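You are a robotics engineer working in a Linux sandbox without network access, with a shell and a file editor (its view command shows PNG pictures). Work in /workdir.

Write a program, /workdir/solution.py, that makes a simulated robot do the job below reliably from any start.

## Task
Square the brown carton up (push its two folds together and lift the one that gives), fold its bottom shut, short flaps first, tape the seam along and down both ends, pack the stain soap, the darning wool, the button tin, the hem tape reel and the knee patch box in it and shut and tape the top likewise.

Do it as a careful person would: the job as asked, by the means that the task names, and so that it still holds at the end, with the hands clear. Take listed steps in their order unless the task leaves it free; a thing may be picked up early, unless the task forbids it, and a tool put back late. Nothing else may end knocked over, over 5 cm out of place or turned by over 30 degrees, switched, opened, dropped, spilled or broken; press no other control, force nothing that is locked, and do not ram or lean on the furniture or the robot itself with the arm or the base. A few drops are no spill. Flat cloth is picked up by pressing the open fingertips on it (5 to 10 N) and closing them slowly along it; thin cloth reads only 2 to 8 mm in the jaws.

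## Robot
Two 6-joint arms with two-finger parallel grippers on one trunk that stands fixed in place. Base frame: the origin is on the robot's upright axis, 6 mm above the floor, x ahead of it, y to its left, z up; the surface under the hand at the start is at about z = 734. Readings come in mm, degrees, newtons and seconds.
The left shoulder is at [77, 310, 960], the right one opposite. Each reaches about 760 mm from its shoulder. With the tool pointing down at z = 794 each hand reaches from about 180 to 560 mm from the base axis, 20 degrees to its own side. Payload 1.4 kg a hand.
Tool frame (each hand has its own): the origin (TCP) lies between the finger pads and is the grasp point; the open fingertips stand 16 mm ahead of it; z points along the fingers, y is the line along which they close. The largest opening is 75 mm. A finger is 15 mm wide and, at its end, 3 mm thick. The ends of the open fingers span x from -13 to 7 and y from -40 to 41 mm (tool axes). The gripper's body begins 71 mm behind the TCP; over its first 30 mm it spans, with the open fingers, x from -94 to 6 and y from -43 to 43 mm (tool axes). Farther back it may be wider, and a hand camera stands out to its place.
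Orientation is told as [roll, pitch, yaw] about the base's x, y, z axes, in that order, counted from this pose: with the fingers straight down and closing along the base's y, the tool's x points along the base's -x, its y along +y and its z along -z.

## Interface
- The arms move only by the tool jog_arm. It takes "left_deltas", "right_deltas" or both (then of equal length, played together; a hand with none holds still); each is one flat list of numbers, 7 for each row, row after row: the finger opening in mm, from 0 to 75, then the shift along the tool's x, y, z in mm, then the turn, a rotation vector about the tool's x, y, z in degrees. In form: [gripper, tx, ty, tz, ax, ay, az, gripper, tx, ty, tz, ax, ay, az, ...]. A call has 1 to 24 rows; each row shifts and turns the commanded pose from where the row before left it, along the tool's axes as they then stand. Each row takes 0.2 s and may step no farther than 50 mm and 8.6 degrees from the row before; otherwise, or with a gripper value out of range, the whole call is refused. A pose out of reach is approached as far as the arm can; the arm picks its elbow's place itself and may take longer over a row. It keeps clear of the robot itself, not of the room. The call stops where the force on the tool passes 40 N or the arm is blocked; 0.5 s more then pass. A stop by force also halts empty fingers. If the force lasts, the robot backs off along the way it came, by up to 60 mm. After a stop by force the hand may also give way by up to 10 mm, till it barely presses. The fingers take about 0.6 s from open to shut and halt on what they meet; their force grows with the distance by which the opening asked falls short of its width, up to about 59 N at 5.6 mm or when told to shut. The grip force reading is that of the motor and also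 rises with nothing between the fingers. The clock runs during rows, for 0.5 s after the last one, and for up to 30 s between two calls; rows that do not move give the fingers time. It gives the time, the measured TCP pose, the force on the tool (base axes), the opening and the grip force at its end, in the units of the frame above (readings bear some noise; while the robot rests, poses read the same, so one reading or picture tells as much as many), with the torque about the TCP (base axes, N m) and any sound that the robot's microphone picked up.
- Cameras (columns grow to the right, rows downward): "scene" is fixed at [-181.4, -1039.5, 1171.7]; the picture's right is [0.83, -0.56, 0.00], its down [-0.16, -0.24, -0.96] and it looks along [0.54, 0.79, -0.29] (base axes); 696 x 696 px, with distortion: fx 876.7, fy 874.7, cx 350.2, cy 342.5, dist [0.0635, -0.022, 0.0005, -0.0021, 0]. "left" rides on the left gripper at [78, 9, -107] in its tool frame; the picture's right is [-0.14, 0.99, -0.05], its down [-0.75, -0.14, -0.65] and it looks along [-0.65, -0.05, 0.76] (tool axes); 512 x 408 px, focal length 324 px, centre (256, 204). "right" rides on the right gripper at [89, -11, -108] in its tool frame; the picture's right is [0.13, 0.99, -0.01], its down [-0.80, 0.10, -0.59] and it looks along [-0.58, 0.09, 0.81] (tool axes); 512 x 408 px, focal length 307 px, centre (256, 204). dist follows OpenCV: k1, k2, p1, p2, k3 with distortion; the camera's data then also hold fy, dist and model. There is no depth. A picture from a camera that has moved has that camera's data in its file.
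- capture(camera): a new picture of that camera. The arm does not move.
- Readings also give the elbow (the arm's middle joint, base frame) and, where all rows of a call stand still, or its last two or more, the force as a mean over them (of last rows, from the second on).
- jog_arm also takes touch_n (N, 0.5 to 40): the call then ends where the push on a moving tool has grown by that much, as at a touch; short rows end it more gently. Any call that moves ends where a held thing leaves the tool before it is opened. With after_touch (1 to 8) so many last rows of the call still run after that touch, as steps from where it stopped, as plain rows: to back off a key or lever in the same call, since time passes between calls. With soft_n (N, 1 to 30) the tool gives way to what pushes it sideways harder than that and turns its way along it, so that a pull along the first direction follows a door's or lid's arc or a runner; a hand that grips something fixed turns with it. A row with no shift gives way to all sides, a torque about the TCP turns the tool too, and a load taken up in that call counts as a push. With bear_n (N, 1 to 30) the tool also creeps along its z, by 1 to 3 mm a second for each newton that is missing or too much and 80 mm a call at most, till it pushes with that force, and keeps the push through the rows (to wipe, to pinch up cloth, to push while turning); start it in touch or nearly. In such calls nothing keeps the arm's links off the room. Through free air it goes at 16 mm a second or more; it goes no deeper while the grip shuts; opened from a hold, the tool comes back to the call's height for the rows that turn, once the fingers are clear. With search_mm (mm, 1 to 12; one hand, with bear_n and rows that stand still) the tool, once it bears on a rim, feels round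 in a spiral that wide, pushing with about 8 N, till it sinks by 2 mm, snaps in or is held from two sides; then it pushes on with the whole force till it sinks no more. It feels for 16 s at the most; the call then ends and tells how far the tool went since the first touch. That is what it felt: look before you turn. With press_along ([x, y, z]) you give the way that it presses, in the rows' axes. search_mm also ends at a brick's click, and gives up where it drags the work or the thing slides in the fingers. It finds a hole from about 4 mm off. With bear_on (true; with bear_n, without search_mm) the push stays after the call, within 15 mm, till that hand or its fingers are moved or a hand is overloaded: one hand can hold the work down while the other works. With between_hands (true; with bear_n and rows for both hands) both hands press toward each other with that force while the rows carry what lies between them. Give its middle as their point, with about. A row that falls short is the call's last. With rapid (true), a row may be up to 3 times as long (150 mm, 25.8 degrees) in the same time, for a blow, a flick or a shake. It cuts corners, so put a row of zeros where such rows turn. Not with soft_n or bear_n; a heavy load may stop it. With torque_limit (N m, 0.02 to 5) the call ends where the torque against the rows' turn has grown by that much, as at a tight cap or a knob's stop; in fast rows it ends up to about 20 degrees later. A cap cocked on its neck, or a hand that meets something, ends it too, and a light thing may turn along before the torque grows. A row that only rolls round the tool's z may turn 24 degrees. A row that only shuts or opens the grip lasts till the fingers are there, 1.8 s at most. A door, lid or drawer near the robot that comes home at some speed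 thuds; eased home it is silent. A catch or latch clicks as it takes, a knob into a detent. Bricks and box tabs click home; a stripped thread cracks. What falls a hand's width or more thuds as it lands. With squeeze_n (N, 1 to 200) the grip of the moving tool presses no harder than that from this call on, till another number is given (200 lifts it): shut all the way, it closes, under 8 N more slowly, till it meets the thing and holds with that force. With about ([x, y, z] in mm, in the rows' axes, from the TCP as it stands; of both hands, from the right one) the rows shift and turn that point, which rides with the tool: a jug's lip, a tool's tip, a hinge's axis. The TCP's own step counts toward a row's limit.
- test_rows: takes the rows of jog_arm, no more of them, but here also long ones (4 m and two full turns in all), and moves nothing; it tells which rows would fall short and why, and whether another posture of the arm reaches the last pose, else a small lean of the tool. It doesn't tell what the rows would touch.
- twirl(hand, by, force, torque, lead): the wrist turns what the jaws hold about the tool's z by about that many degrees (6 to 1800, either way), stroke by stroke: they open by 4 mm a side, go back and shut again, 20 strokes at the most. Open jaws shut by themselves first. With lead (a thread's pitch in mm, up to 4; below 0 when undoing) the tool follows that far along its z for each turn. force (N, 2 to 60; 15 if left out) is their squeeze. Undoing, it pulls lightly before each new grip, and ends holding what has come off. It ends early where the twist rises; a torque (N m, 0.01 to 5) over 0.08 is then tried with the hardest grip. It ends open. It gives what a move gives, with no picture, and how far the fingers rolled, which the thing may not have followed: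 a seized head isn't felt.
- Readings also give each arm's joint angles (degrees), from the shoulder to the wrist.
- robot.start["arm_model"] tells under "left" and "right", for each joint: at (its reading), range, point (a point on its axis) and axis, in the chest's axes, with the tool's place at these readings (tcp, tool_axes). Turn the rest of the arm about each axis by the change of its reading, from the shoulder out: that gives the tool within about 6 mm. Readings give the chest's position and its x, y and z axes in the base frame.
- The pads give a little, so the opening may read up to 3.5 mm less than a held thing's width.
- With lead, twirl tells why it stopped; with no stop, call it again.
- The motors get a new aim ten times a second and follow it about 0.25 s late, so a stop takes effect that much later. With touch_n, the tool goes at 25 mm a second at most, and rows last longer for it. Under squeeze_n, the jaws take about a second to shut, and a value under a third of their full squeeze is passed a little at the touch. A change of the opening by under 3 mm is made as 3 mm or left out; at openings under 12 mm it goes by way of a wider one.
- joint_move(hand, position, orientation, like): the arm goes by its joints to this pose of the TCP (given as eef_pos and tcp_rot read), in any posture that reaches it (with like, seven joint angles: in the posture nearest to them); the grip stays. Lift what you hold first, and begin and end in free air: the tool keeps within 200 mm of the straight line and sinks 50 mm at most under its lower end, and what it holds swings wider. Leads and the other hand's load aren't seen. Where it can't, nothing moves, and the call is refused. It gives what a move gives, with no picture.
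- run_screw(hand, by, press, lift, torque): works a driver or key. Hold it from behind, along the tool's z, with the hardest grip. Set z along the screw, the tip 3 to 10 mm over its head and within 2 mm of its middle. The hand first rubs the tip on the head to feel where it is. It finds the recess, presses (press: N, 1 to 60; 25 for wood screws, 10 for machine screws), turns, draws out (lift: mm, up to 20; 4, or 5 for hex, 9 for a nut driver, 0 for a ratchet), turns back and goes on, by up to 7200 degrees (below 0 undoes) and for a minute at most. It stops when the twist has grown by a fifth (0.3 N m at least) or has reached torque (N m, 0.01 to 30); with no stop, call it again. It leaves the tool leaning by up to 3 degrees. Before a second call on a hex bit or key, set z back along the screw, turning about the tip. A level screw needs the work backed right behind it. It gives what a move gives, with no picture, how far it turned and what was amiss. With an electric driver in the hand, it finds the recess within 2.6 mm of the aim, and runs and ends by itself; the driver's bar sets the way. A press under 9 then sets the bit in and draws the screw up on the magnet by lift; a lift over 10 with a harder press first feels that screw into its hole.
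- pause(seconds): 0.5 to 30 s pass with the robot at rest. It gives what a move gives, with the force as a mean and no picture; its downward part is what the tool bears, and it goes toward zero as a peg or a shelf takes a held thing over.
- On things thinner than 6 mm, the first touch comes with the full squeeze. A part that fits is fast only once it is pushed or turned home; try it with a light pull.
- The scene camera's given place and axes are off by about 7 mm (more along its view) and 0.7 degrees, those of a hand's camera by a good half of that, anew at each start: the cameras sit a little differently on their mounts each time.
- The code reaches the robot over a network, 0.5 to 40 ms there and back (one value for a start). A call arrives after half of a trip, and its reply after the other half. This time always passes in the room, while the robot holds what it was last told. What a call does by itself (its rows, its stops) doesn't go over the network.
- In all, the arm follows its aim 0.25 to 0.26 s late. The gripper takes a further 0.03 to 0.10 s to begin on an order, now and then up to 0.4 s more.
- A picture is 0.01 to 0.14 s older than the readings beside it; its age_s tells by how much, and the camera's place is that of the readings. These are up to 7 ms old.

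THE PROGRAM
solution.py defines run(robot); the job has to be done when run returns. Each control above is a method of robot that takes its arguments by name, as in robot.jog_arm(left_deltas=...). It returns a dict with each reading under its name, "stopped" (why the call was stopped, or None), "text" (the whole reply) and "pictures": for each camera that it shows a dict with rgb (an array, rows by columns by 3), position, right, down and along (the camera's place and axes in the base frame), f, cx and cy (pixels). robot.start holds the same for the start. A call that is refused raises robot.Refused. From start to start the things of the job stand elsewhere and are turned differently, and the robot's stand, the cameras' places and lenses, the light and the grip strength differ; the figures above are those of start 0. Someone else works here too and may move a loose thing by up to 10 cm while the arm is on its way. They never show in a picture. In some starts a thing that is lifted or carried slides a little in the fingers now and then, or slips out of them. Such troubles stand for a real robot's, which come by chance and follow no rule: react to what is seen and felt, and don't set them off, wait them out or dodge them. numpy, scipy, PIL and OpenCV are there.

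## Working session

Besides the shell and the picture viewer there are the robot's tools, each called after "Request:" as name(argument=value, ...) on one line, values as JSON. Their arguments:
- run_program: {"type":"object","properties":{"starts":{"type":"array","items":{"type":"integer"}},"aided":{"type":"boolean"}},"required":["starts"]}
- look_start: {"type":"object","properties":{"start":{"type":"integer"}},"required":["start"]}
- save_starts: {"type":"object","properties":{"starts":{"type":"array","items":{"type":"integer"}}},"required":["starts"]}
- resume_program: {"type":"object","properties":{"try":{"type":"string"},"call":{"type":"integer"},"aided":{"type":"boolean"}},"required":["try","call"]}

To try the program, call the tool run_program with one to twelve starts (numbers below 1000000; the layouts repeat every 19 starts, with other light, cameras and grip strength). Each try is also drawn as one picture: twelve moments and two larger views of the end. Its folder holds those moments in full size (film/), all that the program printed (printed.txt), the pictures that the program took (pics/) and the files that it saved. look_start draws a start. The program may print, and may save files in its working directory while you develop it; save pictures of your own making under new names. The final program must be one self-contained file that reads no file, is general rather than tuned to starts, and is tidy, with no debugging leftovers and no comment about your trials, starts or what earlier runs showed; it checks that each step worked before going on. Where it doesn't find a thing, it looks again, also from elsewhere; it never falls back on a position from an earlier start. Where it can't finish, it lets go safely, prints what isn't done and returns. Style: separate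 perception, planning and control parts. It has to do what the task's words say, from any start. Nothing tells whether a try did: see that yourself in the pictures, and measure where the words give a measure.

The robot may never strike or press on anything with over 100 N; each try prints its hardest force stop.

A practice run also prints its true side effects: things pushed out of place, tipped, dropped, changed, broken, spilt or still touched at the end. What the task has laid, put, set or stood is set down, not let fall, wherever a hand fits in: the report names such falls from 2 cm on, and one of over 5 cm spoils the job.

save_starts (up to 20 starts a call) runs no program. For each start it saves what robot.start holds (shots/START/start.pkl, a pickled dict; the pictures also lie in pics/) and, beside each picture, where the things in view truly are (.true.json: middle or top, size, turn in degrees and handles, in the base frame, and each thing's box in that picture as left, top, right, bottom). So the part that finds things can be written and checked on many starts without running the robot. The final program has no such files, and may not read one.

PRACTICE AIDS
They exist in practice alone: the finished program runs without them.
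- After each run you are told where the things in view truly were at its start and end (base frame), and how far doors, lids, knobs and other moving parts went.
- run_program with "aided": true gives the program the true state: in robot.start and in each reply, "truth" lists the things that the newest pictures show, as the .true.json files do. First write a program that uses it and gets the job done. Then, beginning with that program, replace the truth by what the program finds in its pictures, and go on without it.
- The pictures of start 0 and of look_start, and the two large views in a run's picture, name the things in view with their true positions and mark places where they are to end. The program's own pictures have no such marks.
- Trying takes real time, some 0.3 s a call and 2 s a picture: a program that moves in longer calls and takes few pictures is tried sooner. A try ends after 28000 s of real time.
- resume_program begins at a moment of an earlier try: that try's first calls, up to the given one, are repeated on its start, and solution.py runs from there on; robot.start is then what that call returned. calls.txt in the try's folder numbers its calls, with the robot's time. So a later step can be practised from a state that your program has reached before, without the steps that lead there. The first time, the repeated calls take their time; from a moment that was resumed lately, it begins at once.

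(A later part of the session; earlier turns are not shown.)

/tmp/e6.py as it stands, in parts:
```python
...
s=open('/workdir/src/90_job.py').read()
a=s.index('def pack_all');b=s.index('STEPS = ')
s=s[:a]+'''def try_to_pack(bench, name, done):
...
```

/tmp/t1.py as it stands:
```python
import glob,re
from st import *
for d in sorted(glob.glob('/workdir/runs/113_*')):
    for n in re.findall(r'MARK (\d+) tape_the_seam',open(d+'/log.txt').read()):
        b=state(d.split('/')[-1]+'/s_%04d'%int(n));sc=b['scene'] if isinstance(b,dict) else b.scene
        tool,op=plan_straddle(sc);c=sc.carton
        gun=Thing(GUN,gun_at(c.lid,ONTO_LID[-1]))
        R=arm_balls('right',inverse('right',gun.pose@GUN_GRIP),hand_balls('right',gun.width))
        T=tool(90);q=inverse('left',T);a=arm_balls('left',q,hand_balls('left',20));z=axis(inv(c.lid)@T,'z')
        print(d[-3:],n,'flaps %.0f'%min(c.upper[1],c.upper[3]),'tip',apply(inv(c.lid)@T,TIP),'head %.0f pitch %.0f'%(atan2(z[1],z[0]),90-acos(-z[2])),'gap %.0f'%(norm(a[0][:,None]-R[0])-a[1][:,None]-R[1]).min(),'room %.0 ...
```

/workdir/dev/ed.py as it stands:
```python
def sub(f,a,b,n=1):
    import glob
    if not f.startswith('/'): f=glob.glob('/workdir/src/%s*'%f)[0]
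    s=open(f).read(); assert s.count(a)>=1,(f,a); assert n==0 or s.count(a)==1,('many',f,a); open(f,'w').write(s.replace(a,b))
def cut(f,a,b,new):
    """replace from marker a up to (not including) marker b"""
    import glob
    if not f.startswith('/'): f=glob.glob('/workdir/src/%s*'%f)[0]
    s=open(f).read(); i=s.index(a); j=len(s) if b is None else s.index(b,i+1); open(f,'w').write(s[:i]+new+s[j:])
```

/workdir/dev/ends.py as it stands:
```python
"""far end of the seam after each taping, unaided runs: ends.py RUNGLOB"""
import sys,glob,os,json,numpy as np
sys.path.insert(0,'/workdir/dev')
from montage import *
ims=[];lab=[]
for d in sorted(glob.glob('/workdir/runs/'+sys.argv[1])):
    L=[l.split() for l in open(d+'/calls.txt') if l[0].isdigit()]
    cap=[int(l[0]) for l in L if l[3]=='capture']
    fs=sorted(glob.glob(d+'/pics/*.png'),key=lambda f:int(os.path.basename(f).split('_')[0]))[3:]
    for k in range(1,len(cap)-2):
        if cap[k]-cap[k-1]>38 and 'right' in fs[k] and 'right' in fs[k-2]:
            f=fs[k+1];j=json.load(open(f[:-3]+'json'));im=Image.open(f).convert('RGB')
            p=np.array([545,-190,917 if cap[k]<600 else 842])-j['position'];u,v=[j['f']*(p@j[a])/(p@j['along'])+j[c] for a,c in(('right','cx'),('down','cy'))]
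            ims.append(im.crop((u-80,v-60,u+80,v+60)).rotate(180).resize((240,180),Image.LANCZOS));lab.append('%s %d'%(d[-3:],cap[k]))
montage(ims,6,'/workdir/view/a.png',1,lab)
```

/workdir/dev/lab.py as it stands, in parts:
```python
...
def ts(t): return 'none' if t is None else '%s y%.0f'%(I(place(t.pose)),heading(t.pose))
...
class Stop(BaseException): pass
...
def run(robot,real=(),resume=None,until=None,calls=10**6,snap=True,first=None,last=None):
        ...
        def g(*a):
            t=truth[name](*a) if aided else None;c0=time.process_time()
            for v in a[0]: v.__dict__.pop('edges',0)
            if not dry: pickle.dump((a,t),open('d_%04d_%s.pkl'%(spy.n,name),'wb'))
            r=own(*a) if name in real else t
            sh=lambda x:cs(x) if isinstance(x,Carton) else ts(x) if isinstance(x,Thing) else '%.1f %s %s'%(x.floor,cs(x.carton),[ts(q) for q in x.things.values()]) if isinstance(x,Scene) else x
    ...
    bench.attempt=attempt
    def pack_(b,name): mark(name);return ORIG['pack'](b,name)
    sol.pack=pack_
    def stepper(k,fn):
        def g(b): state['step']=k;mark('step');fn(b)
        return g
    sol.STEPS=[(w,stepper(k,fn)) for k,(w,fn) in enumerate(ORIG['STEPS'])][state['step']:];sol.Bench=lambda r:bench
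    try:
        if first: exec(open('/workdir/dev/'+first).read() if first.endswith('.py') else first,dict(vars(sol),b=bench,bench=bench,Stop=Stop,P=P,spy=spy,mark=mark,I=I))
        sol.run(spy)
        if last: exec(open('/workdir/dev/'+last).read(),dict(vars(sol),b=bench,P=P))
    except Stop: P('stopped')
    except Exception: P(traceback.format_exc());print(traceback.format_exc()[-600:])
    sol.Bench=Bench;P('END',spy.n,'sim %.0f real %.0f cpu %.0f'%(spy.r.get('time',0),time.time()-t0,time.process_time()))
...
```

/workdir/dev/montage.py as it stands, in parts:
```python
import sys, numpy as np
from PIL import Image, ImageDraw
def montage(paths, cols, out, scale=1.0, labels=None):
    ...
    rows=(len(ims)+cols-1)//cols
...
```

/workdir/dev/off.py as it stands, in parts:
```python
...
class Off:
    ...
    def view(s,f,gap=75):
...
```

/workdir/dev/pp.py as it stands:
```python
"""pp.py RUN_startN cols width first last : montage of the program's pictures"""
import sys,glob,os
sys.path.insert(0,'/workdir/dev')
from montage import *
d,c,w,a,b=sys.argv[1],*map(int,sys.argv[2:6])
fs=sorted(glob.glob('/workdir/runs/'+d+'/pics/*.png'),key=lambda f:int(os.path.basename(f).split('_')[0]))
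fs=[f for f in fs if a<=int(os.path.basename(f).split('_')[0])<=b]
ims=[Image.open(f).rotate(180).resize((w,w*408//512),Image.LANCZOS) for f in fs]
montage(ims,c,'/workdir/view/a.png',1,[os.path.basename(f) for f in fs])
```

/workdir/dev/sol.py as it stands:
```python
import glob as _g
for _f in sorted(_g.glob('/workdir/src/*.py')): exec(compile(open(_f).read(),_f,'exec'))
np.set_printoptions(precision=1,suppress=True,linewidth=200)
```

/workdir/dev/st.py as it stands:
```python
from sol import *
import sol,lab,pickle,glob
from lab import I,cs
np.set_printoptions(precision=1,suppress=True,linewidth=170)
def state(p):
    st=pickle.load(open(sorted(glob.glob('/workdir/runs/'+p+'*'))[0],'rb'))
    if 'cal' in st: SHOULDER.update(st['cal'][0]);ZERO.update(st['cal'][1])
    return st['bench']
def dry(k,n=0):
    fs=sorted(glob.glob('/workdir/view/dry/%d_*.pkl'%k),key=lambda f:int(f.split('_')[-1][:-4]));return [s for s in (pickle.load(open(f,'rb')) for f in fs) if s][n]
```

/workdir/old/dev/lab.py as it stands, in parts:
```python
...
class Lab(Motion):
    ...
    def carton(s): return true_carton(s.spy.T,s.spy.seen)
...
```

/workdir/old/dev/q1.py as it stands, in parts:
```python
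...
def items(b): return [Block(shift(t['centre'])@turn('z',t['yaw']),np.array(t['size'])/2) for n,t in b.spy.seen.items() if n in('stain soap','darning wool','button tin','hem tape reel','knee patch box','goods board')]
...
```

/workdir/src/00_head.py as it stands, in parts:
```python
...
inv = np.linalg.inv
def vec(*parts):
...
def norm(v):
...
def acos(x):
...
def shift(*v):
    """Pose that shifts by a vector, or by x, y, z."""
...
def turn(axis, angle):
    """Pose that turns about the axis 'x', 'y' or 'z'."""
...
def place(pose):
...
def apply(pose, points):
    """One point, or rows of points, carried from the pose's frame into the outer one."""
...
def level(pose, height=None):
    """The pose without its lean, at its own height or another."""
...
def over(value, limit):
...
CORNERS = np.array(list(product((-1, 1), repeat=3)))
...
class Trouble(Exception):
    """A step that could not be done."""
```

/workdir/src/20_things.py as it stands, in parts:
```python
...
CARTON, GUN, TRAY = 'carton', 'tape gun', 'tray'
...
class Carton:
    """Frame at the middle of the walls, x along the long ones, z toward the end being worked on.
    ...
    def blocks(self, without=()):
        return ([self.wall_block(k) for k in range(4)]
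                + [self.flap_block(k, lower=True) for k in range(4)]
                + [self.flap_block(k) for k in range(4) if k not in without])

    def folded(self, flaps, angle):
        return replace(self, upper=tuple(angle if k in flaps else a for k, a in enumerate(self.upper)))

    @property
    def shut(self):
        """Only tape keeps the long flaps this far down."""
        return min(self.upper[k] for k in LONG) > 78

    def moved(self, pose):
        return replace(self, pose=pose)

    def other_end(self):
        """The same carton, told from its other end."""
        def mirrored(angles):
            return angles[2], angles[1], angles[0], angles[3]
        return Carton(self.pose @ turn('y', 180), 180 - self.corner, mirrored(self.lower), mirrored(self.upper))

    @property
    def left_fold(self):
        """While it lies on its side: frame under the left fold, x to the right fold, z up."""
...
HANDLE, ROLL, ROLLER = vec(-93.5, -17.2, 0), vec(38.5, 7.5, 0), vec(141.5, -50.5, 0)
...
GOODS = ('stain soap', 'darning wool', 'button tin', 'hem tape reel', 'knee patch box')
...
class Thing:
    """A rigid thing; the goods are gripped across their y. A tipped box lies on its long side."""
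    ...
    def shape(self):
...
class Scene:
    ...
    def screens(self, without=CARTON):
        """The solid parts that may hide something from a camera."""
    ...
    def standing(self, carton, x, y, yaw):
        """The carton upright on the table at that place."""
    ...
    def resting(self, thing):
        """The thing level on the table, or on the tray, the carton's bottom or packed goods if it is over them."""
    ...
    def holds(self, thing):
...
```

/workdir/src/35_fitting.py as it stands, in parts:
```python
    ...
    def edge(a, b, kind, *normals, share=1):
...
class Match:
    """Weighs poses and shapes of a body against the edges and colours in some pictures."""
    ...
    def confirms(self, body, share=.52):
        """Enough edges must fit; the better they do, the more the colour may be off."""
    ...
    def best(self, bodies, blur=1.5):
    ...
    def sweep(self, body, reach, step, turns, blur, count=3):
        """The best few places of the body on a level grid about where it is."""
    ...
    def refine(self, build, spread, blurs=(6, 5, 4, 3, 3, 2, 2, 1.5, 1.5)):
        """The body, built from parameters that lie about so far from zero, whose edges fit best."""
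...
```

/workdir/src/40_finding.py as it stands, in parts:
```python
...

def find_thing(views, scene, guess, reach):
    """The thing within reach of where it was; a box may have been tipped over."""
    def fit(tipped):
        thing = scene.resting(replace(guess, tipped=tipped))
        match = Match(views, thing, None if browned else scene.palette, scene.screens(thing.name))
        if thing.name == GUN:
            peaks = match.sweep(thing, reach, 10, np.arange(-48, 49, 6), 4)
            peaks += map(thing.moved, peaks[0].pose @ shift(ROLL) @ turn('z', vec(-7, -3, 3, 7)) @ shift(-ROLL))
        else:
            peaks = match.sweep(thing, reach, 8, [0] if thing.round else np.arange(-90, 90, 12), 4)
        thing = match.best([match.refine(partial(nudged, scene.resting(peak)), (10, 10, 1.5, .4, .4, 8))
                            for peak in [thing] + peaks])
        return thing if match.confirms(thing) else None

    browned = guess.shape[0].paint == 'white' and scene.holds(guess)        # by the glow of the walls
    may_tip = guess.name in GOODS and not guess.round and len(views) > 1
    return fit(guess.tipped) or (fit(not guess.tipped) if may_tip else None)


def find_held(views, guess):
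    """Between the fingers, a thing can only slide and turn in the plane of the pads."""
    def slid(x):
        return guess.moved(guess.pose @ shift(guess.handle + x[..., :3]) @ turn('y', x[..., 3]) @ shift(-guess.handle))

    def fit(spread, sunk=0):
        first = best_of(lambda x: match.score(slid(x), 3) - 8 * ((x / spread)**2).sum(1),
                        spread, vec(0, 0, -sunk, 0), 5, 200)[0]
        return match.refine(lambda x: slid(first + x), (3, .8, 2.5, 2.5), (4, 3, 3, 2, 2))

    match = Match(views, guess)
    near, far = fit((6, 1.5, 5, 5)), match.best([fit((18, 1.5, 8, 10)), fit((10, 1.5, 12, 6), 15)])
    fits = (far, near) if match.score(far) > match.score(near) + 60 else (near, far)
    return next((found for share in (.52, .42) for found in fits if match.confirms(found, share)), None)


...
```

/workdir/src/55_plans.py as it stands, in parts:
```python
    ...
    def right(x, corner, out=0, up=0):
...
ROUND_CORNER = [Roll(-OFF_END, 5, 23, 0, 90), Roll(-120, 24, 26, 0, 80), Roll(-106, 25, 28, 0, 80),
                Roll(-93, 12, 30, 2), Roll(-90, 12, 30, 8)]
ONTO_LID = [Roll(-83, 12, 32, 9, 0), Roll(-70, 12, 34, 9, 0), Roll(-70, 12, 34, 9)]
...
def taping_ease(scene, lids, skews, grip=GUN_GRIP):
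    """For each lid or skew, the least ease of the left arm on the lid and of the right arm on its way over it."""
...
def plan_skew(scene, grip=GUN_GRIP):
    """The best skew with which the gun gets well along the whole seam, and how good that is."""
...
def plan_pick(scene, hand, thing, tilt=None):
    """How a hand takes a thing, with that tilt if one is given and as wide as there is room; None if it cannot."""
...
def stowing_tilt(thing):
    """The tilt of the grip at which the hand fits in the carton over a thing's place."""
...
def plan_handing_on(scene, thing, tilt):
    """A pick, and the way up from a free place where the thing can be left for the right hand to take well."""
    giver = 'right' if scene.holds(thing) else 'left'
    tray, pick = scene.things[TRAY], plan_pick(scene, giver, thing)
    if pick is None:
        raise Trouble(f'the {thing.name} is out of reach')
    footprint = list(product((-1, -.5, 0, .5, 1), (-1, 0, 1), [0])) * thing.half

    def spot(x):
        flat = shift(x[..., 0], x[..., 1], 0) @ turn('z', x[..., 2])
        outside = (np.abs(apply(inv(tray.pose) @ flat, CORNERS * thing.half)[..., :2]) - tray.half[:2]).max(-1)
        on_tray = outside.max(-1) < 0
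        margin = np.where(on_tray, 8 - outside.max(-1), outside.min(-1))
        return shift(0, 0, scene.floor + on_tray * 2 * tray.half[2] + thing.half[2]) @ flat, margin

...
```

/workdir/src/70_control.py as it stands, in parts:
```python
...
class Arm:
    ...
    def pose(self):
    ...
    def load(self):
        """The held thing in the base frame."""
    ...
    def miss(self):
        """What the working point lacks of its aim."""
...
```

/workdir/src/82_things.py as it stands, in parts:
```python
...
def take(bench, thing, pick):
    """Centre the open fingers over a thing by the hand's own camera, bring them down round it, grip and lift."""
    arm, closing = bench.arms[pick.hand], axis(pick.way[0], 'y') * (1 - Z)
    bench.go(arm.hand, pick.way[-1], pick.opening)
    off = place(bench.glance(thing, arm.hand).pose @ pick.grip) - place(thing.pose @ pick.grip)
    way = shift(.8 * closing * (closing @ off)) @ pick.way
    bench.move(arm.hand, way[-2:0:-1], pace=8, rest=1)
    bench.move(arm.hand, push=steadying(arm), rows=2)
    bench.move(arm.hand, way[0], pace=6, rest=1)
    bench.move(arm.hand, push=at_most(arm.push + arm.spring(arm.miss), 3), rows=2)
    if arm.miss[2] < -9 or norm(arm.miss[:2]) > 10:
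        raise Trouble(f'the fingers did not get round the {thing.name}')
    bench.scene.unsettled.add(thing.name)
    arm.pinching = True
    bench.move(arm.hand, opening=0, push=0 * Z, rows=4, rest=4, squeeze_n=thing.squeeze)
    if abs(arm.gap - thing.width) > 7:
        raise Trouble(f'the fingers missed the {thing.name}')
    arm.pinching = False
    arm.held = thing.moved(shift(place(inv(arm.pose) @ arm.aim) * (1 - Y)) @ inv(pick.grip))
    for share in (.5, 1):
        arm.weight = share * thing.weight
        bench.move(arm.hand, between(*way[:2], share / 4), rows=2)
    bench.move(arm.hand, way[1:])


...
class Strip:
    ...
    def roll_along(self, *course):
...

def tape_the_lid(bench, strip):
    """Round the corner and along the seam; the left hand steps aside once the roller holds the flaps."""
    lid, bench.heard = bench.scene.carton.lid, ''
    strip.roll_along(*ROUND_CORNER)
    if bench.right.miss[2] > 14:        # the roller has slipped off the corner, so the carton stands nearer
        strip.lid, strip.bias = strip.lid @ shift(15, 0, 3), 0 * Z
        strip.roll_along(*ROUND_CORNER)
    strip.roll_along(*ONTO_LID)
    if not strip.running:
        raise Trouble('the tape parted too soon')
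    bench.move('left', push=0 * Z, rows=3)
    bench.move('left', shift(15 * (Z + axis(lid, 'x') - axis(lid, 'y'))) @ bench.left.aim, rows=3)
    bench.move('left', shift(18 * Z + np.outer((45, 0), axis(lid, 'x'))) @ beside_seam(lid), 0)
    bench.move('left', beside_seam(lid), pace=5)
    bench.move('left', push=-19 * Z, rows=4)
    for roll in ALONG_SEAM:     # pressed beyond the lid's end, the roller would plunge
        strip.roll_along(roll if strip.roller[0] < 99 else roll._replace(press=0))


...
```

```bash
cd /workdir && cat > /tmp/e1.py <<'E'
import sys; sys.path.insert(0,'/workdir/dev')
from ed import *
cut('40','def find_thing(','def find_held(','''def fit_lying(views, scene, thing, reach):
    """Score and pose of a thing that lies level or, if several views tell so, with one side up on an edge."""
    browned = thing.shape[0].paint == 'white' and scene.holds(thing)        # by the glow of the walls
    match = Match(views, thing, None if browned else scene.palette, scene.screens(thing.name))
    if thing.name == GUN:
        peaks = match.sweep(thing, reach, 10, np.arange(-48, 49, 6), 4)
        peaks += map(thing.moved, peaks[0].pose @ shift(ROLL) @ turn('z', vec(-7, -3, 3, 7)) @ shift(-ROLL))
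    else:
        peaks = match.sweep(thing, reach, 8, [0] if thing.round else np.arange(-90, 90, 12), 4)
    for rise, tilt in [(1.5, .4)] + [(3, 4)] * (thing.name in GOODS and len(views) > 1):
        found = match.best([match.refine(partial(nudged, scene.resting(peak)), (10, 10, rise, tilt, tilt, 8))
                            for peak in [thing] + peaks])
        if match.confirms(found):
            return match.score(found)[0], found
    return -np.inf, None


def find_thing(views, scene, guess, reach):
    """The thing within reach of where it was; a box that has fallen, or fits no other way, may have tipped over."""
    score, found = fit_lying(views, scene, scene.resting(guess), reach)
    if guess.name in GOODS and not guess.round and (guess.name in scene.unsettled if found else len(views) > 1):
        other_score, other = fit_lying(views, scene, scene.resting(guess.tipped_over), reach)
        if other_score > score + 20:
            return other
    return found


''')
sub('20','''    def moved(self, pose):
        return replace(self, pose=pose)

    def blocks(self):
        return [block._replace(pose=self.pose''','''    @property
    def tipped_over(self):
        return replace(self, tipped=not self.tipped)

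    def moved(self, pose):
        return replace(self, pose=pose)

    def blocks(self):
        return [block._replace(pose=self.pose''')
sub('55',"footprint = list(product((-1, -.5, 0, .5, 1), (-1, 0, 1), [0])) * thing.half","footprint = list(product(np.linspace(-1, 1, 7), np.linspace(-1, 1, 4), [0])) * thing.half")
sub('55',"apply(inv(tray.pose) @ flat, CORNERS * thing.half)","apply(inv(tray.pose) @ flat, footprint)")
cut('82','def tape_the_lid(',"    if not strip.running:\n        raise Trouble('the tape parted too soon')",'''def climb_onto_the_lid(bench, strip):
    """Round the far corner; if the roller slips off it, the carton stands nearer than it seemed."""
    for _ in range(3):
        for roll in ROUND_CORNER + ONTO_LID:
            strip.roll_along(roll)
            if roll.press and (bench.right.miss[2] > 14 or norm(bench.right.miss) > 26):
                break
        else:
            return
        strip.lid, strip.bias = strip.lid @ shift(12, 0, 3), 0 * Z
    raise Trouble('the roller did not get onto the lid')


def tape_the_lid(bench, strip):
    """Round the corner and along the seam; the left hand steps aside once the roller holds the flaps."""
    lid, bench.heard = bench.scene.carton.lid, ''
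    climb_onto_the_lid(bench, strip)
''')
E
python3 /tmp/e1.py; cat dev/t1.py; grep -n "roll_alo" runs/115_start233/log.txt | grep -B8 -A12 "T\[-111" | cut -c1-170 | head -60
```

```text
"""offline test of finders: dev/py dev/t1.py PATTERN"""
from ov import *
import sol
def pal_for(p):
    k=p.split('start')[1].split('/')[0];f='/tmp/pal%s.pkl'%k
    if not os.path.exists(f):
        (V,),S=load('*start%s/d_*_find_scene'%k);pickle.dump(palette_of(V,S.carton),open(f,'wb'))
    return pickle.load(open(f,'rb'))
def get(p):
    if not p.startswith('/'): p=sorted(glob.glob('/workdir/runs/'+p+'*'))[0]
    a,t=pickle.load(open(p,'rb'))
    for v in a[0]: [v.__dict__.pop(k,0) for k in('edges','free')]
    if len(a)>2 and not getattr(a[1],'palette',0): a[1].palette=pal_for(p)
    return a,t
Q=[];oc=Match.confirms
def conf(s,b,*m):
    h,l,p,a=np.ravel(s.tally(b,1.5));ok=oc(s,b,*m);Q.append((b,'%d%%/%d c%d%s'%(100*h/(l+1),l,100*p/(a+1),'' if ok else ' REJ')));return ok
Match.confirms=conf
def diff(f,t):
    if isinstance(f,Carton):
        t=like(t,f);return '%s y%.0f sq%.0f%+.0f u%s%s'%(I(place(f.pose)-place(t.pose)),wrap(heading(f.pose)-heading(t.pose)),t.corner,f.corner-t.corner,I(t.upper),I(np.r_[f.upper]-t.upper))
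    return f.name.split()[-1]+I(place(f.pose)-place(t.pose))+('' if SHAPES[f.name][0].drum else 'y%.0f'%wrap(heading(f.pose)-heading(t.pose),180))
if __name__=='__main__':
  for pat in sys.argv[1:]:
    for p in sorted(glob.glob('/workdir/runs/'+pat+'*')):
        a,t=get(p);name=p.split('/')[-1][7:-4];Q.clear();t0=time.process_time();r=getattr(sol,name)(*a);tag='%s/%s %.1fs'%(p.split('/')[3].replace('_start',':'),p.split('/')[4][3:6],time.process_time()-t0)
        if name=='find_scene': print(tag,'; '.join(diff(b,t.carton if isinstance(b,Carton) else t.things[b.name]).split(' sq')[0]+' '+q for b,q in Q))
        elif isinstance(r,(bool,np.bool_)): print(tag,r,t,end='; ')
        else: print(tag,*(diff(b,t)+' '+q for b,q in Q[-1:]))
343:359 roll_alo:103 R[309 -162 942] m[-1 -6 -9] F[2 3 0] g22 held[-2 4 -4] T[146 -11 16] lean 44 yaw 0 roll -1
344:360 roll_alo:103 R[351 -166 979] m[2 0 3] F[0 1 2] g22 held[-2 4 -2] T[104 -5 55] lean 41 yaw 1 roll -0
833:835 roll_alo:103 R[617 -207 791] m[-1 7 3] F[0 1 3] g22 held[-2 3 10] T[-134 3 -48] lean 17 yaw 1 roll -0
834:836 roll_alo:103 R[608 -205 790] m[-5 6 4] F[-1 2 2] g22 held[-1 3 10] T[-126 2 -49] lean 16 yaw 1 roll -0
836:837 roll_alo:103 R[606 -204 790] m[-3 4 5] F[-6 2 3] g22 held[-1 2 9] T[-128 1 -49] lean 16 yaw -0 roll 0
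838:839 roll_alo:103 R[606 -203 790] m[0 3 11] F[-7 1 5] g22 held[-1 2 10] T[-128 1 -49] lean 16 yaw 1 roll -0
840:840 roll_alo:103 R[607 -194 821] m[-1 -5 -14] F[-7 1 6] g22 held[-2 3 8] T[-125 -8 -20] lean 17 yaw -1 roll -1
841:841 roll_alo:103 R[606 -193 836] m[1 -6 -21] F[-6 1 4] g22 held[-2 3 9] T[-126 -12 -3] lean 19 yaw 1 roll -2
843:842 roll_alo:103 C[483 -196 796] y178 t0 sq92 u[92 90 91 90] R[593 -179 849] m[13 -20 -25] F[-5 1 1] g22 held[-3 3 9] T[-111 -23 9] lean 17 yaw -1 roll -4
844:843 roll_alo:103 R[561 -173 853] m[42 -26 -20] F[-1 0 0] g22 held[-2 3 9] T[-80 -29 13] lean 14 yaw -1 roll -5
846:845 roll_alo:103 R[603 -200 848] m[1 1 0] F[1 0 2] g22 held[-2 3 9] T[-123 -5 9] lean 23 yaw 1 roll -1
847:846 roll_alo:103 R[598 -203 863] m[1 4 4] F[0 0 3] g22 held[-2 4 8] T[-117 -2 23] lean 26 yaw -1 roll 0
848:847 roll_alo:103 R[583 -202 868] m[2 3 1] F[0 1 3] g22 held[-2 3 8] T[-102 -1 28] lean 29 yaw 0 roll -0
849:848 roll_alo:103 R[569 -201 851] m[2 3 4] F[0 1 0] g22 held[-3 4 8] T[-88 -3 12] lean 30 yaw -1 roll -0
851:849 roll_alo:103 R[569 -201 850] m[-1 3 5] F[0 1 -6] g22 held[-3 4 9] T[-88 -3 11] lean 31 yaw -0 roll -0
852:850 roll_alo:103 R[555 -197 850] m[6 -1 3] F[-2 1 -7] g22 held[-3 3 9] T[-75 -5 12] lean 32 yaw -1 roll -0
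854:851 roll_alo:103 R[543 -193 851] m[5 -4 0] F[-2 1 -7] g22 held[-3 3 8] T[-61 -8 11] lean 34 yaw -1 roll -1
855:852 roll_alo:103 R[544 -194 851] m[4 -4 -1] F[1 1 -8] g22 held[-3 4 7] T[-61 -8 11] lean 34 yaw -1 roll -1
862:858 roll_alo:103 R[531 -195 851] m[2 -2 0] F[-1 1 -7] g22 held[-4 4 7] T[-49 -6 12] lean 36 yaw -2 roll -0
864:859 roll_alo:103 R[507 -195 852] m[1 -1 -1] F[-1 1 -8] g22 held[-3 4 6] T[-25 -4 12] lean 38 yaw -1 roll -0
866:860 roll_alo:103 R[474 -194 853] m[4 -1 0] F[-1 1 -7] g22 held[-4 4 6] T[9 -5 12] lean 40 yaw -0 roll -0
```

```bash
cd /workdir; diff -r src old/src116; cmp solution.py old/solution_116.py && echo "solution = 116"
```

```text
diff -r src/20_things.py old/src116/20_things.py
132,135d131
<     @property
<     def tipped_over(self):
<         return replace(self, tipped=not self.tipped)
< 
diff -r src/40_finding.py old/src116/40_finding.py
107,117c107,117
< def fit_lying(views, scene, thing, reach):
<     """Score and pose of a thing that lies level or, if several views tell so, with one side up on an edge."""
<     browned = thing.shape[0].paint == 'white' and scene.holds(thing)        # by the glow of the walls
<     match = Match(views, thing, None if browned else scene.palette, scene.screens(thing.name))
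<     if thing.name == GUN:
<         peaks = match.sweep(thing, reach, 10, np.arange(-48, 49, 6), 4)
<         peaks += map(thing.moved, peaks[0].pose @ shift(ROLL) @ turn('z', vec(-7, -3, 3, 7)) @ shift(-ROLL))
<     else:
<         peaks = match.sweep(thing, reach, 8, [0] if thing.round else np.arange(-90, 90, 12), 4)
<     for rise, tilt in [(1.5, .4)] + [(3, 4)] * (thing.name in GOODS and len(views) > 1):
<         found = match.best([match.refine(partial(nudged, scene.resting(peak)), (10, 10, rise, tilt, tilt, 8))
---
> def find_thing(views, scene, guess, reach):
>     """The thing within reach of where it was; a box may have been tipped over."""
>     def fit(tipped):
>         thing = scene.resting(replace(guess, tipped=tipped))
>         match = Match(views, thing, None if browned else scene.palette, scene.screens(thing.name))
>         if thing.name == GUN:
>             peaks = match.sweep(thing, reach, 10, np.arange(-48, 49, 6), 4)
>             peaks += map(thing.moved, peaks[0].pose @ shift(ROLL) @ turn('z', vec(-7, -3, 3, 7)) @ shift(-ROLL))
>         else:
>             peaks = match.sweep(thing, reach, 8, [0] if thing.round else np.arange(-90, 90, 12), 4)
>         thing = match.best([match.refine(partial(nudged, scene.resting(peak)), (10, 10, 1.5, .4, .4, 8))
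119,122c119
<         if match.confirms(found):
<             return match.score(found)[0], found
<     return -np.inf, None
< 
---
>         return thing if match.confirms(thing) else None
124,131c121,123
< def find_thing(views, scene, guess, reach):
<     """The thing within reach of where it was; a box that has fallen, or fits no other way, may have tipped over."""
<     score, found = fit_lying(views, scene, scene.resting(guess), reach)
<     if guess.name in GOODS and not guess.round and (guess.name in scene.unsettled if found else len(views) > 1):
<         other_score, other = fit_lying(views, scene, scene.resting(guess.tipped_over), reach)
<         if other_score > score + 20:
<             return other
<     return found
---
>     browned = guess.shape[0].paint == 'white' and scene.holds(guess)        # by the glow of the walls
>     may_tip = guess.name in GOODS and not guess.round and len(views) > 1
>     return fit(guess.tipped) or (fit(not guess.tipped) if may_tip else None)
diff -r src/55_plans.py old/src116/55_plans.py
604c604
<     footprint = list(product(np.linspace(-1, 1, 7), np.linspace(-1, 1, 4), [0])) * thing.half
---
>     footprint = list(product((-1, -.5, 0, .5, 1), (-1, 0, 1), [0])) * thing.half
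608c608
<         outside = (np.abs(apply(inv(tray.pose) @ flat, footprint)[..., :2]) - tray.half[:2]).max(-1)
---
>         outside = (np.abs(apply(inv(tray.pose) @ flat, CORNERS * thing.half)[..., :2]) - tray.half[:2]).max(-1)
diff -r src/82_things.py old/src116/82_things.py
150,162d149
< def climb_onto_the_lid(bench, strip):
<     """Round the far corner; if the roller slips off it, the carton stands nearer than it seemed."""
<     for _ in range(3):
<         for roll in ROUND_CORNER + ONTO_LID:
<             strip.roll_along(roll)
<             if roll.press and (bench.right.miss[2] > 14 or norm(bench.right.miss) > 26):
<                 break
<         else:
<             return
<         strip.lid, strip.bias = strip.lid @ shift(12, 0, 3), 0 * Z
<     raise Trouble('the roller did not get onto the lid')
< 
< 
166c153,157
<     climb_onto_the_lid(bench, strip)
---
>     strip.roll_along(*ROUND_CORNER)
>     if bench.right.miss[2] > 14:        # the roller has slipped off the corner, so the carton stands nearer
>         strip.lid, strip.bias = strip.lid @ shift(15, 0, 3), 0 * Z
>         strip.roll_along(*ROUND_CORNER)
>     strip.roll_along(*ONTO_LID)
solution = 116
```

```bash
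cd /workdir && nproc && cat > dev/o2.py <<'E'
from st import *
from lab import ts
import sys,time
from collections import Counter
C=Counter()
for p in sorted(glob.glob('/workdir/runs/%s/d_*_find_thing.pkl'%sys.argv[1])):
    (V,s,g,reach),t=pickle.load(open(p,'rb'))
    if g.name==GUN or t is None: continue
    for v in V: [v.__dict__.pop(k,0) for k in('edges','free')]
    tag=p.split('/')[3][-3:]+'/'+p.split('/')[4][3:6]
    cases=[('plain',g,set(s.unsettled))] if g.round or len(V)>1 else []
    if not g.round: cases+=[('unsettled',g,{g.name}),('tipped',g.tipped_over,{g.name})]
    if g.round and len(V)==1: continue
    for what,gg,u in cases:
        s.unsettled=u;r=find_thing(V,s,gg,reach);inside=bool(s.holds(g))
        k='none' if r is None else 'tipped' if r.tipped else 'far' if norm(place(r.pose)-place(t.pose))>18 else 'tilted' if acos(r.pose[2,2])>2.5 else 'ok'
        C[what,inside,k]+=1
        if k in('tipped','far','tilted'): print(tag,g.name,what,len(V),inside,k,ts(r),'tilt %.0f'%acos(r.pose[2,2]),'true',ts(t),flush=True)
print(sorted(C.items()))
E
time (dev/py dev/o2.py '115_*' > /tmp/o2a.txt 2>&1 & dev/py dev/o2.py '113_*' > /tmp/o2b.txt 2>&1; wait); cat /tmp/o2a.txt /tmp/o2b.txt | cut -c1-260
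```

```text
2
215/463 darning wool tipped 1 False tipped [349 202 777] y-19 tilt 0 true [353 201 774] y-20
215/484 darning wool tipped 1 False tipped [346 17 770] y-1 tilt 0 true [355 13 768] y-3
215/607 hem tape reel plain 2 True tilted [389 -211 806] y-84 tilt 4 true [391 -212 809] y-85
231/469 darning wool unsettled 1 False tipped [474 -8 768] y-45 tilt 0 true [480 -8 764] y-43
231/469 darning wool tipped 1 False tipped [474 -8 768] y-45 tilt 0 true [480 -8 764] y-43
233/527 darning wool tipped 1 True tipped [396 -223 774] y-84 tilt 0 true [402 -218 769] y-84
[(('plain', False, 'ok'), 17), (('plain', True, 'none'), 1), (('plain', True, 'ok'), 5), (('plain', True, 'tilted'), 1), (('tipped', False, 'none'), 68), (('tipped', False, 'ok'), 46), (('tipped', False, 'tipped'), 3), (('tipped', True, 'none'), 26), (('tipped
214/484 darning wool tipped 1 False tipped [351 -5 766] y29 tilt 0 true [359 -7 765] y29
222/492 darning wool tipped 1 False tipped [368 -15 752] y33 tilt 0 true [373 -18 752] y33
222/523 darning wool plain 3 True tilted [401 -210 753] y-85 tilt 8 true [406 -210 758] y-85
222/523 darning wool unsettled 3 True tilted [401 -210 753] y-85 tilt 8 true [406 -210 758] y-85
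222/523 darning wool tipped 3 True tilted [401 -210 753] y-85 tilt 8 true [406 -210 758] y-85
[(('plain', False, 'ok'), 12), (('plain', True, 'none'), 1), (('plain', True, 'ok'), 4), (('plain', True, 'tilted'), 1), (('tipped', False, 'none'), 44), (('tipped', False, 'ok'), 46), (('tipped', False, 'tipped'), 2), (('tipped', True, 'none'), 29), (('tipped
real	2m24.619s
user	4m20.471s
sys	0m1.944s
```

```bash
cd /workdir && grep -n "def level" -A6 src/00_head.py && cat > /tmp/e2.py <<'E'
import sys; sys.path.insert(0,'/workdir/dev')
from ed import *
cut('40','def fit_lying(','def find_held(','''def fit_lying(views, scene, guess, reach):
    """A thing that lies level or, if several views tell so, with one side up on an edge."""
    thing = scene.resting(guess)
    browned = thing.shape[0].paint == 'white' and scene.holds(guess)        # by the glow of the walls
    match = Match(views, thing, None if browned else scene.palette, scene.screens(thing.name))
    if thing.name == GUN:
        peaks = match.sweep(thing, reach, 10, np.arange(-48, 49, 6), 4)
        peaks += map(thing.moved, peaks[0].pose @ shift(ROLL) @ turn('z', vec(-7, -3, 3, 7)) @ shift(-ROLL))
    else:
        peaks = match.sweep(thing, reach, 8, [0] if thing.round else np.arange(-90, 90, 12), 4)
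    for rise, tilt in [(1.5, .4)] + [(3, 4)] * (thing.name in GOODS and len(views) > 1):
        found = match.best([match.refine(partial(nudged, scene.resting(peak)), (10, 10, rise, tilt, tilt, 8))
                            for peak in [thing] + peaks])
        if match.confirms(found):
            return found.moved(level(found.pose))
    return None


def find_thing(views, scene, guess, reach):
    """The thing within reach of where it was; a box may have been tipped over."""
    found = fit_lying(views, scene, guess, reach)
    if found is None and guess.boxy and len(views) > 1:
        return fit_lying(views, scene, guess.tipped_over, reach)
    return found


''')
sub('20','''    @property
    def width(self):''','''    @property
    def boxy(self):
        return self.name in GOODS and not self.round

    @property
    def width(self):''')
sub('82','''    if abs(arm.gap - thing.width) > 7:
''','''    if abs(arm.gap - thing.width) > 7:
        if thing.boxy and abs(arm.gap - thing.tipped_over.width) < 4:       # it lies on another side than it seemed
            bench.scene.things[thing.name] = thing.tipped_over
''')
E
python3 /tmp/e2.py
cat > dev/o1.py <<'E'
from off import *
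o=Off('116_start235');s=o.scene
s.carton=s.standing(Carton(np.eye(4),90,(0,0,0,0),(90,)*4),430,-215,96)
g=s.resting(Thing('darning wool',shift(374,-18,0)@turn('z',90)))
for ns in ([542],[542,544],[563],[590]):
    r=find_thing([o.view(n) for n in ns],s,g,125);print(ns,ts(r),r and r.tipped)
o=Off('116_start245');s=o.scene;print(s.floor,s.sideways,[(n,ts(t)) for n,t in s.things.items()])
E
dev/py dev/o1.py;  ls runs/116_start245/pics | grep png | sort -n | awk -F_ '$1>440 && $1<620' | tr '\n' ' '
```

```text
122:def level(pose, height=None):
123-    """The pose without its lean, at its own height or another."""
124-    return shift(*place(pose)[:2], pose[2, 3] if height is None else height) @ turn('z', heading(pose))
125-
126-
127-def over(value, limit):
128-    return np.maximum(value - limit, 0)
[542] none None
[542, 544] [370 -18 755] y180 False
[563] none None
[590] [369 -21 754] y2 False
747.5231480603222 (425, -212, -85) [('tray', '[453 54 748] y-7'), ('tape gun', '[393 -623 777] y-22'), ('stain soap', '[547 26 764] y27'), ('darning wool', '[456 -3 772] y-37'), ('button tin', '[358 2 766] y-7'), ('hem tape reel', '[457 112 765] y-6'), ('knee patch box', '[374 90 763] y-0')]
449_left.png 450_right.png 452_left.png 453_right.png 462_left.png 463_right.png 465_left.png 467_left.png 468_right.png 470_left.png 472_left.png 475_left.png 477_left.png 479_left.png 481_left.png 483_left.png 484_right.png 486_left.png 488_left.png 490_left.png 492_left.png 494_left.png 496_left.png 498_left.png 499_right.png 501_left.png 503_left.png 505_left.png 508_left.png 510_left.png 512_left.png 514_left.png 515_right.png 517_left.png 519_left.png 521_left.png 523_left.png 525_left.png 527_left.png 529_left.png 530_right.png 532_left.png 534_left.png 536_left.png 538_left.png 540_left.png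 543_left.png 545_left.png 546_right.png 548_left.png 550_left.png 552_left.png 554_left.png 556_left.png 558_left.png 560_left.png 561_right.png 563_left.png 565_left.png 567_left.png 569_left.png 571_left.png 573_left.png 579_right.png 592_right.png 593_right.png 604_right.png 606_left.png 610_right.png 
```

```bash
cd /workdir && cat > dev/o3.py <<'E'
from off import *
o=Off('116_start245');s=o.scene
s.carton=s.standing(Carton(np.eye(4),90,(0,0,0,0),(90,)*4),428,-212,95)
best=[];ob=sol.best_of
def bo(*a,**k):
    r=ob(*a,**k)
    if len(r[0]) in(3,5): print(len(r[0]),r[0],'%.1f'%r[1])
    return r
sol.best_of=bo
for g in GOODS[:3]:
    th=s.things[g];tilt=stowing_tilt(th);pick=plan_pick(s,'right',th,tilt);print(g,pick and pick.strained)
    if not pick or pick.strained:
        try: pk,way=plan_handing_on(s,th,tilt)
        except Trouble as t: print(t)
E
dev/py dev/o3.py; python3 dev/pp.py 116_start245 3 512 465 470
```

```text
3 [   0.1    0.  -126.5] -58.8
3 [   0.1    0.  -126.5] -58.8
3 [   0.1    0.  -126.5] -58.8
3 [   0.1    0.  -126.5] -58.8
3 [   0.1    0.  -126.5] -58.8
stain soap None
3 [-35.   -3.8   2.7] 3.7
5 [502.7  59.8 -81.9   0.4   0.3] -7.9
5 [503.2  59.2 -82.   -0.7   0.2] -8.1
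no place was found to hand the stain soap on
3 [  -0.     0.  -122.2] 6.0
darning wool False
3 [0. 0. 0.] 6.0
button tin False
```

View /workdir/view/a.png

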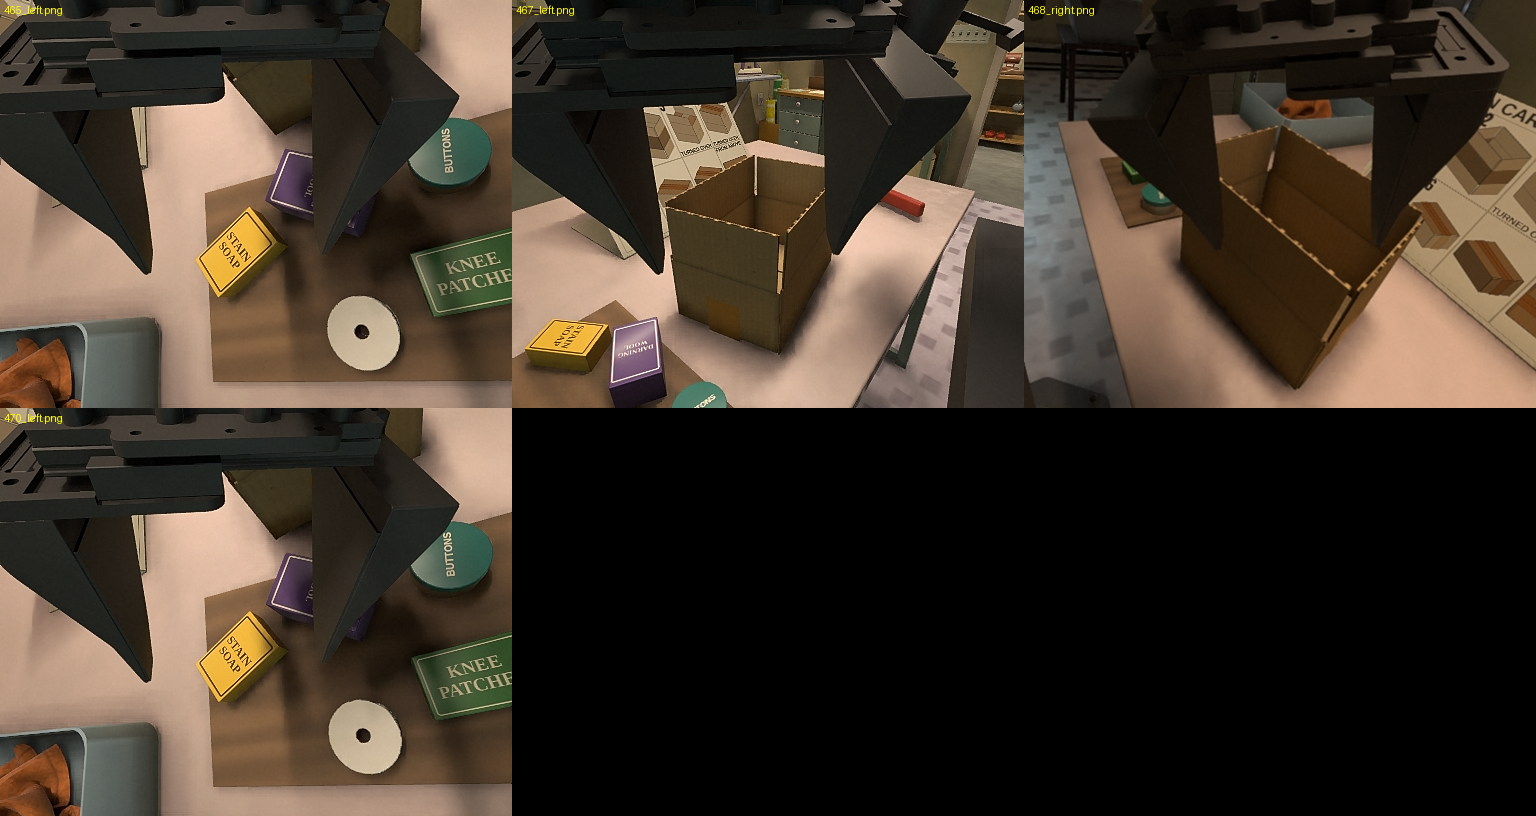

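```bash
cd /workdir && cat > dev/o4.py <<'E'
from st import *
o=[]
for d in sorted(glob.glob('/workdir/runs/11[35]_*')):
    for l in open(d+'/log.txt'):
        if l.startswith('MARK') and 'tape_the_seam' in l:
            s=state('%s/s_%04d'%(d.split('/')[-1],int(l.split()[1])))['scene'];k,sc=plan_skew(s)
            o.append('%s:%.0f/%.0f%s'%(d[-3:],sc,taping_ease(s,s.carton.lid,k[None])[0],'S'*bool(s.carton.shut)))
print(*o)
E
dev/py dev/o4.py; python3 dev/ends.py '116_*'
```

```text
214:-5/4 214:5/11 215:5/9 215:5/10S 215:4/6S 216:5/12 216:5/9 217:5/12 217:5/10 218:5/10 218:5/9 218:5/7S 219:5/6 219:5/11 220:5/6 220:5/9 221:5/9 221:5/11 222:5/9 222:5/10 223:5/10 223:5/8 224:0/9 224:5/6 225:5/12 225:5/10 215:5/10 215:5/12 215:5/12S 217:5/12 217:5/12 223:5/12 223:5/8 226:1/4 227:5/8 227:5/6 228:5/12 228:5/12S 228:5/12S 228:5/6 229:3/4 229:4/5S 229:5/5 230:4/8 230:5/10 231:3/4 231:5/9 232:5/8 232:5/11 233:5/9 233:5/10 234:5/12 234:5/12S 234:5/12S 234:5/7 234:5/6S 234:5/6S
```

View /workdir/view/a.png

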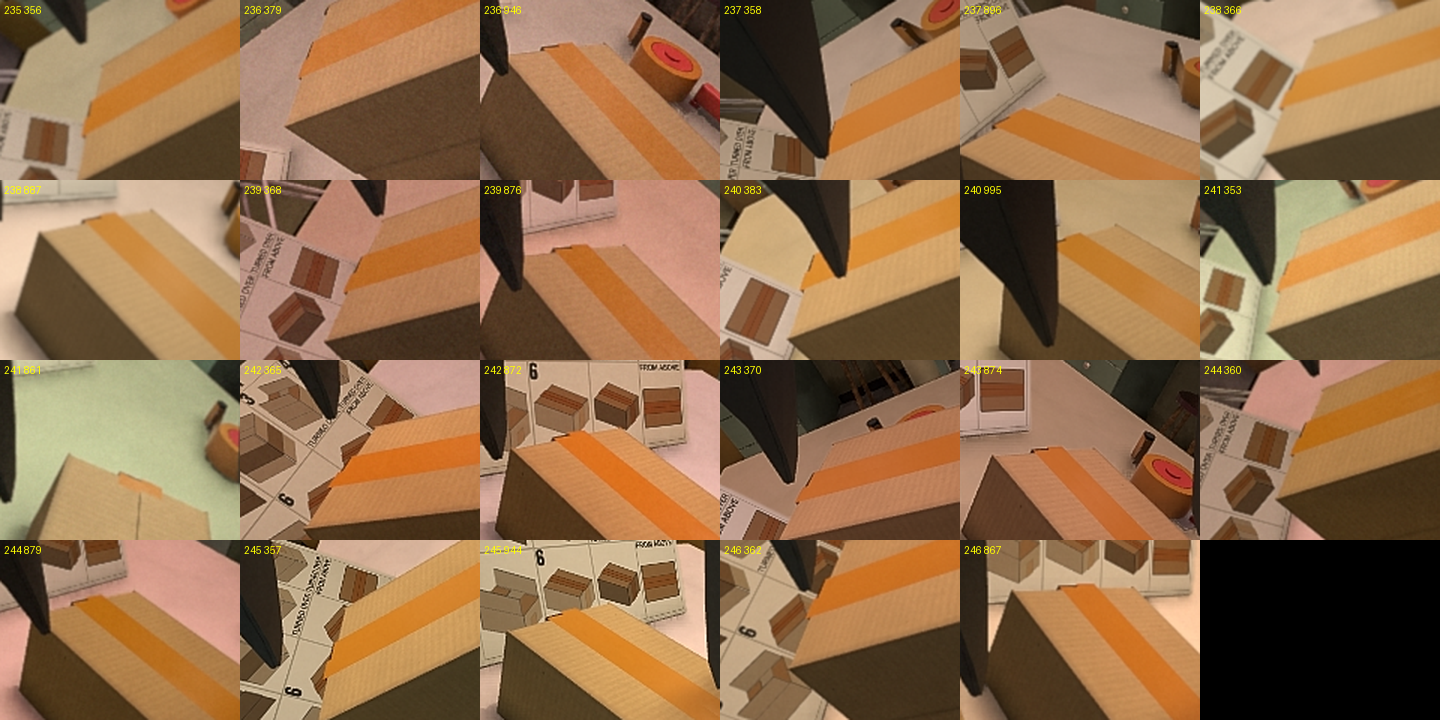

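```bash
cd /workdir && cat > dev/ends2.py <<'E'
"""near end after each taping, unaided runs: ends2.py RUNGLOB"""
import sys,glob,os,json,numpy as np
sys.path.insert(0,'/workdir/dev')
from montage import *
ims=[];lab=[]
for d in sorted(glob.glob('/workdir/runs/'+sys.argv[1])):
    L=[l.split() for l in open(d+'/calls.txt') if l[0].isdigit()]
    cap=[int(l[0]) for l in L if l[3]=='capture']
    fs=sorted(glob.glob(d+'/pics/*.png'),key=lambda f:int(os.path.basename(f).split('_')[0]))[3:]
    for k in range(1,len(cap)-2):
        if cap[k]-cap[k-1]>38 and 'right' in fs[k] and 'right' in fs[k-2]:
            f=fs[k+2];j=json.load(open(f[:-3]+'json'));im=Image.open(f).convert('RGB')
            p=np.array([365,-180,880 if cap[k]<600 else 800])-j['position'];u,v=[j['f']*(p@j[a])/(p@j['along'])+j[c] for a,c in(('right','cx'),('down','cy'))]
            c=np.array(im.crop((u-100,v-75,u+100,v+75)).rotate(180).resize((280,210),Image.LANCZOS))/255
            c=c**.6;g=c.mean(-1,keepdims=True);c=g+(c-g)*1.8
            ims.append(Image.fromarray(np.uint8(c.clip(0,1)*255)));lab.append('%s %d'%(d[-3:],cap[k]))
montage(ims,6,'/workdir/view/a.png',1,lab)
E
python3 dev/ends2.py '116_*'
```

```text
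(no output)
```

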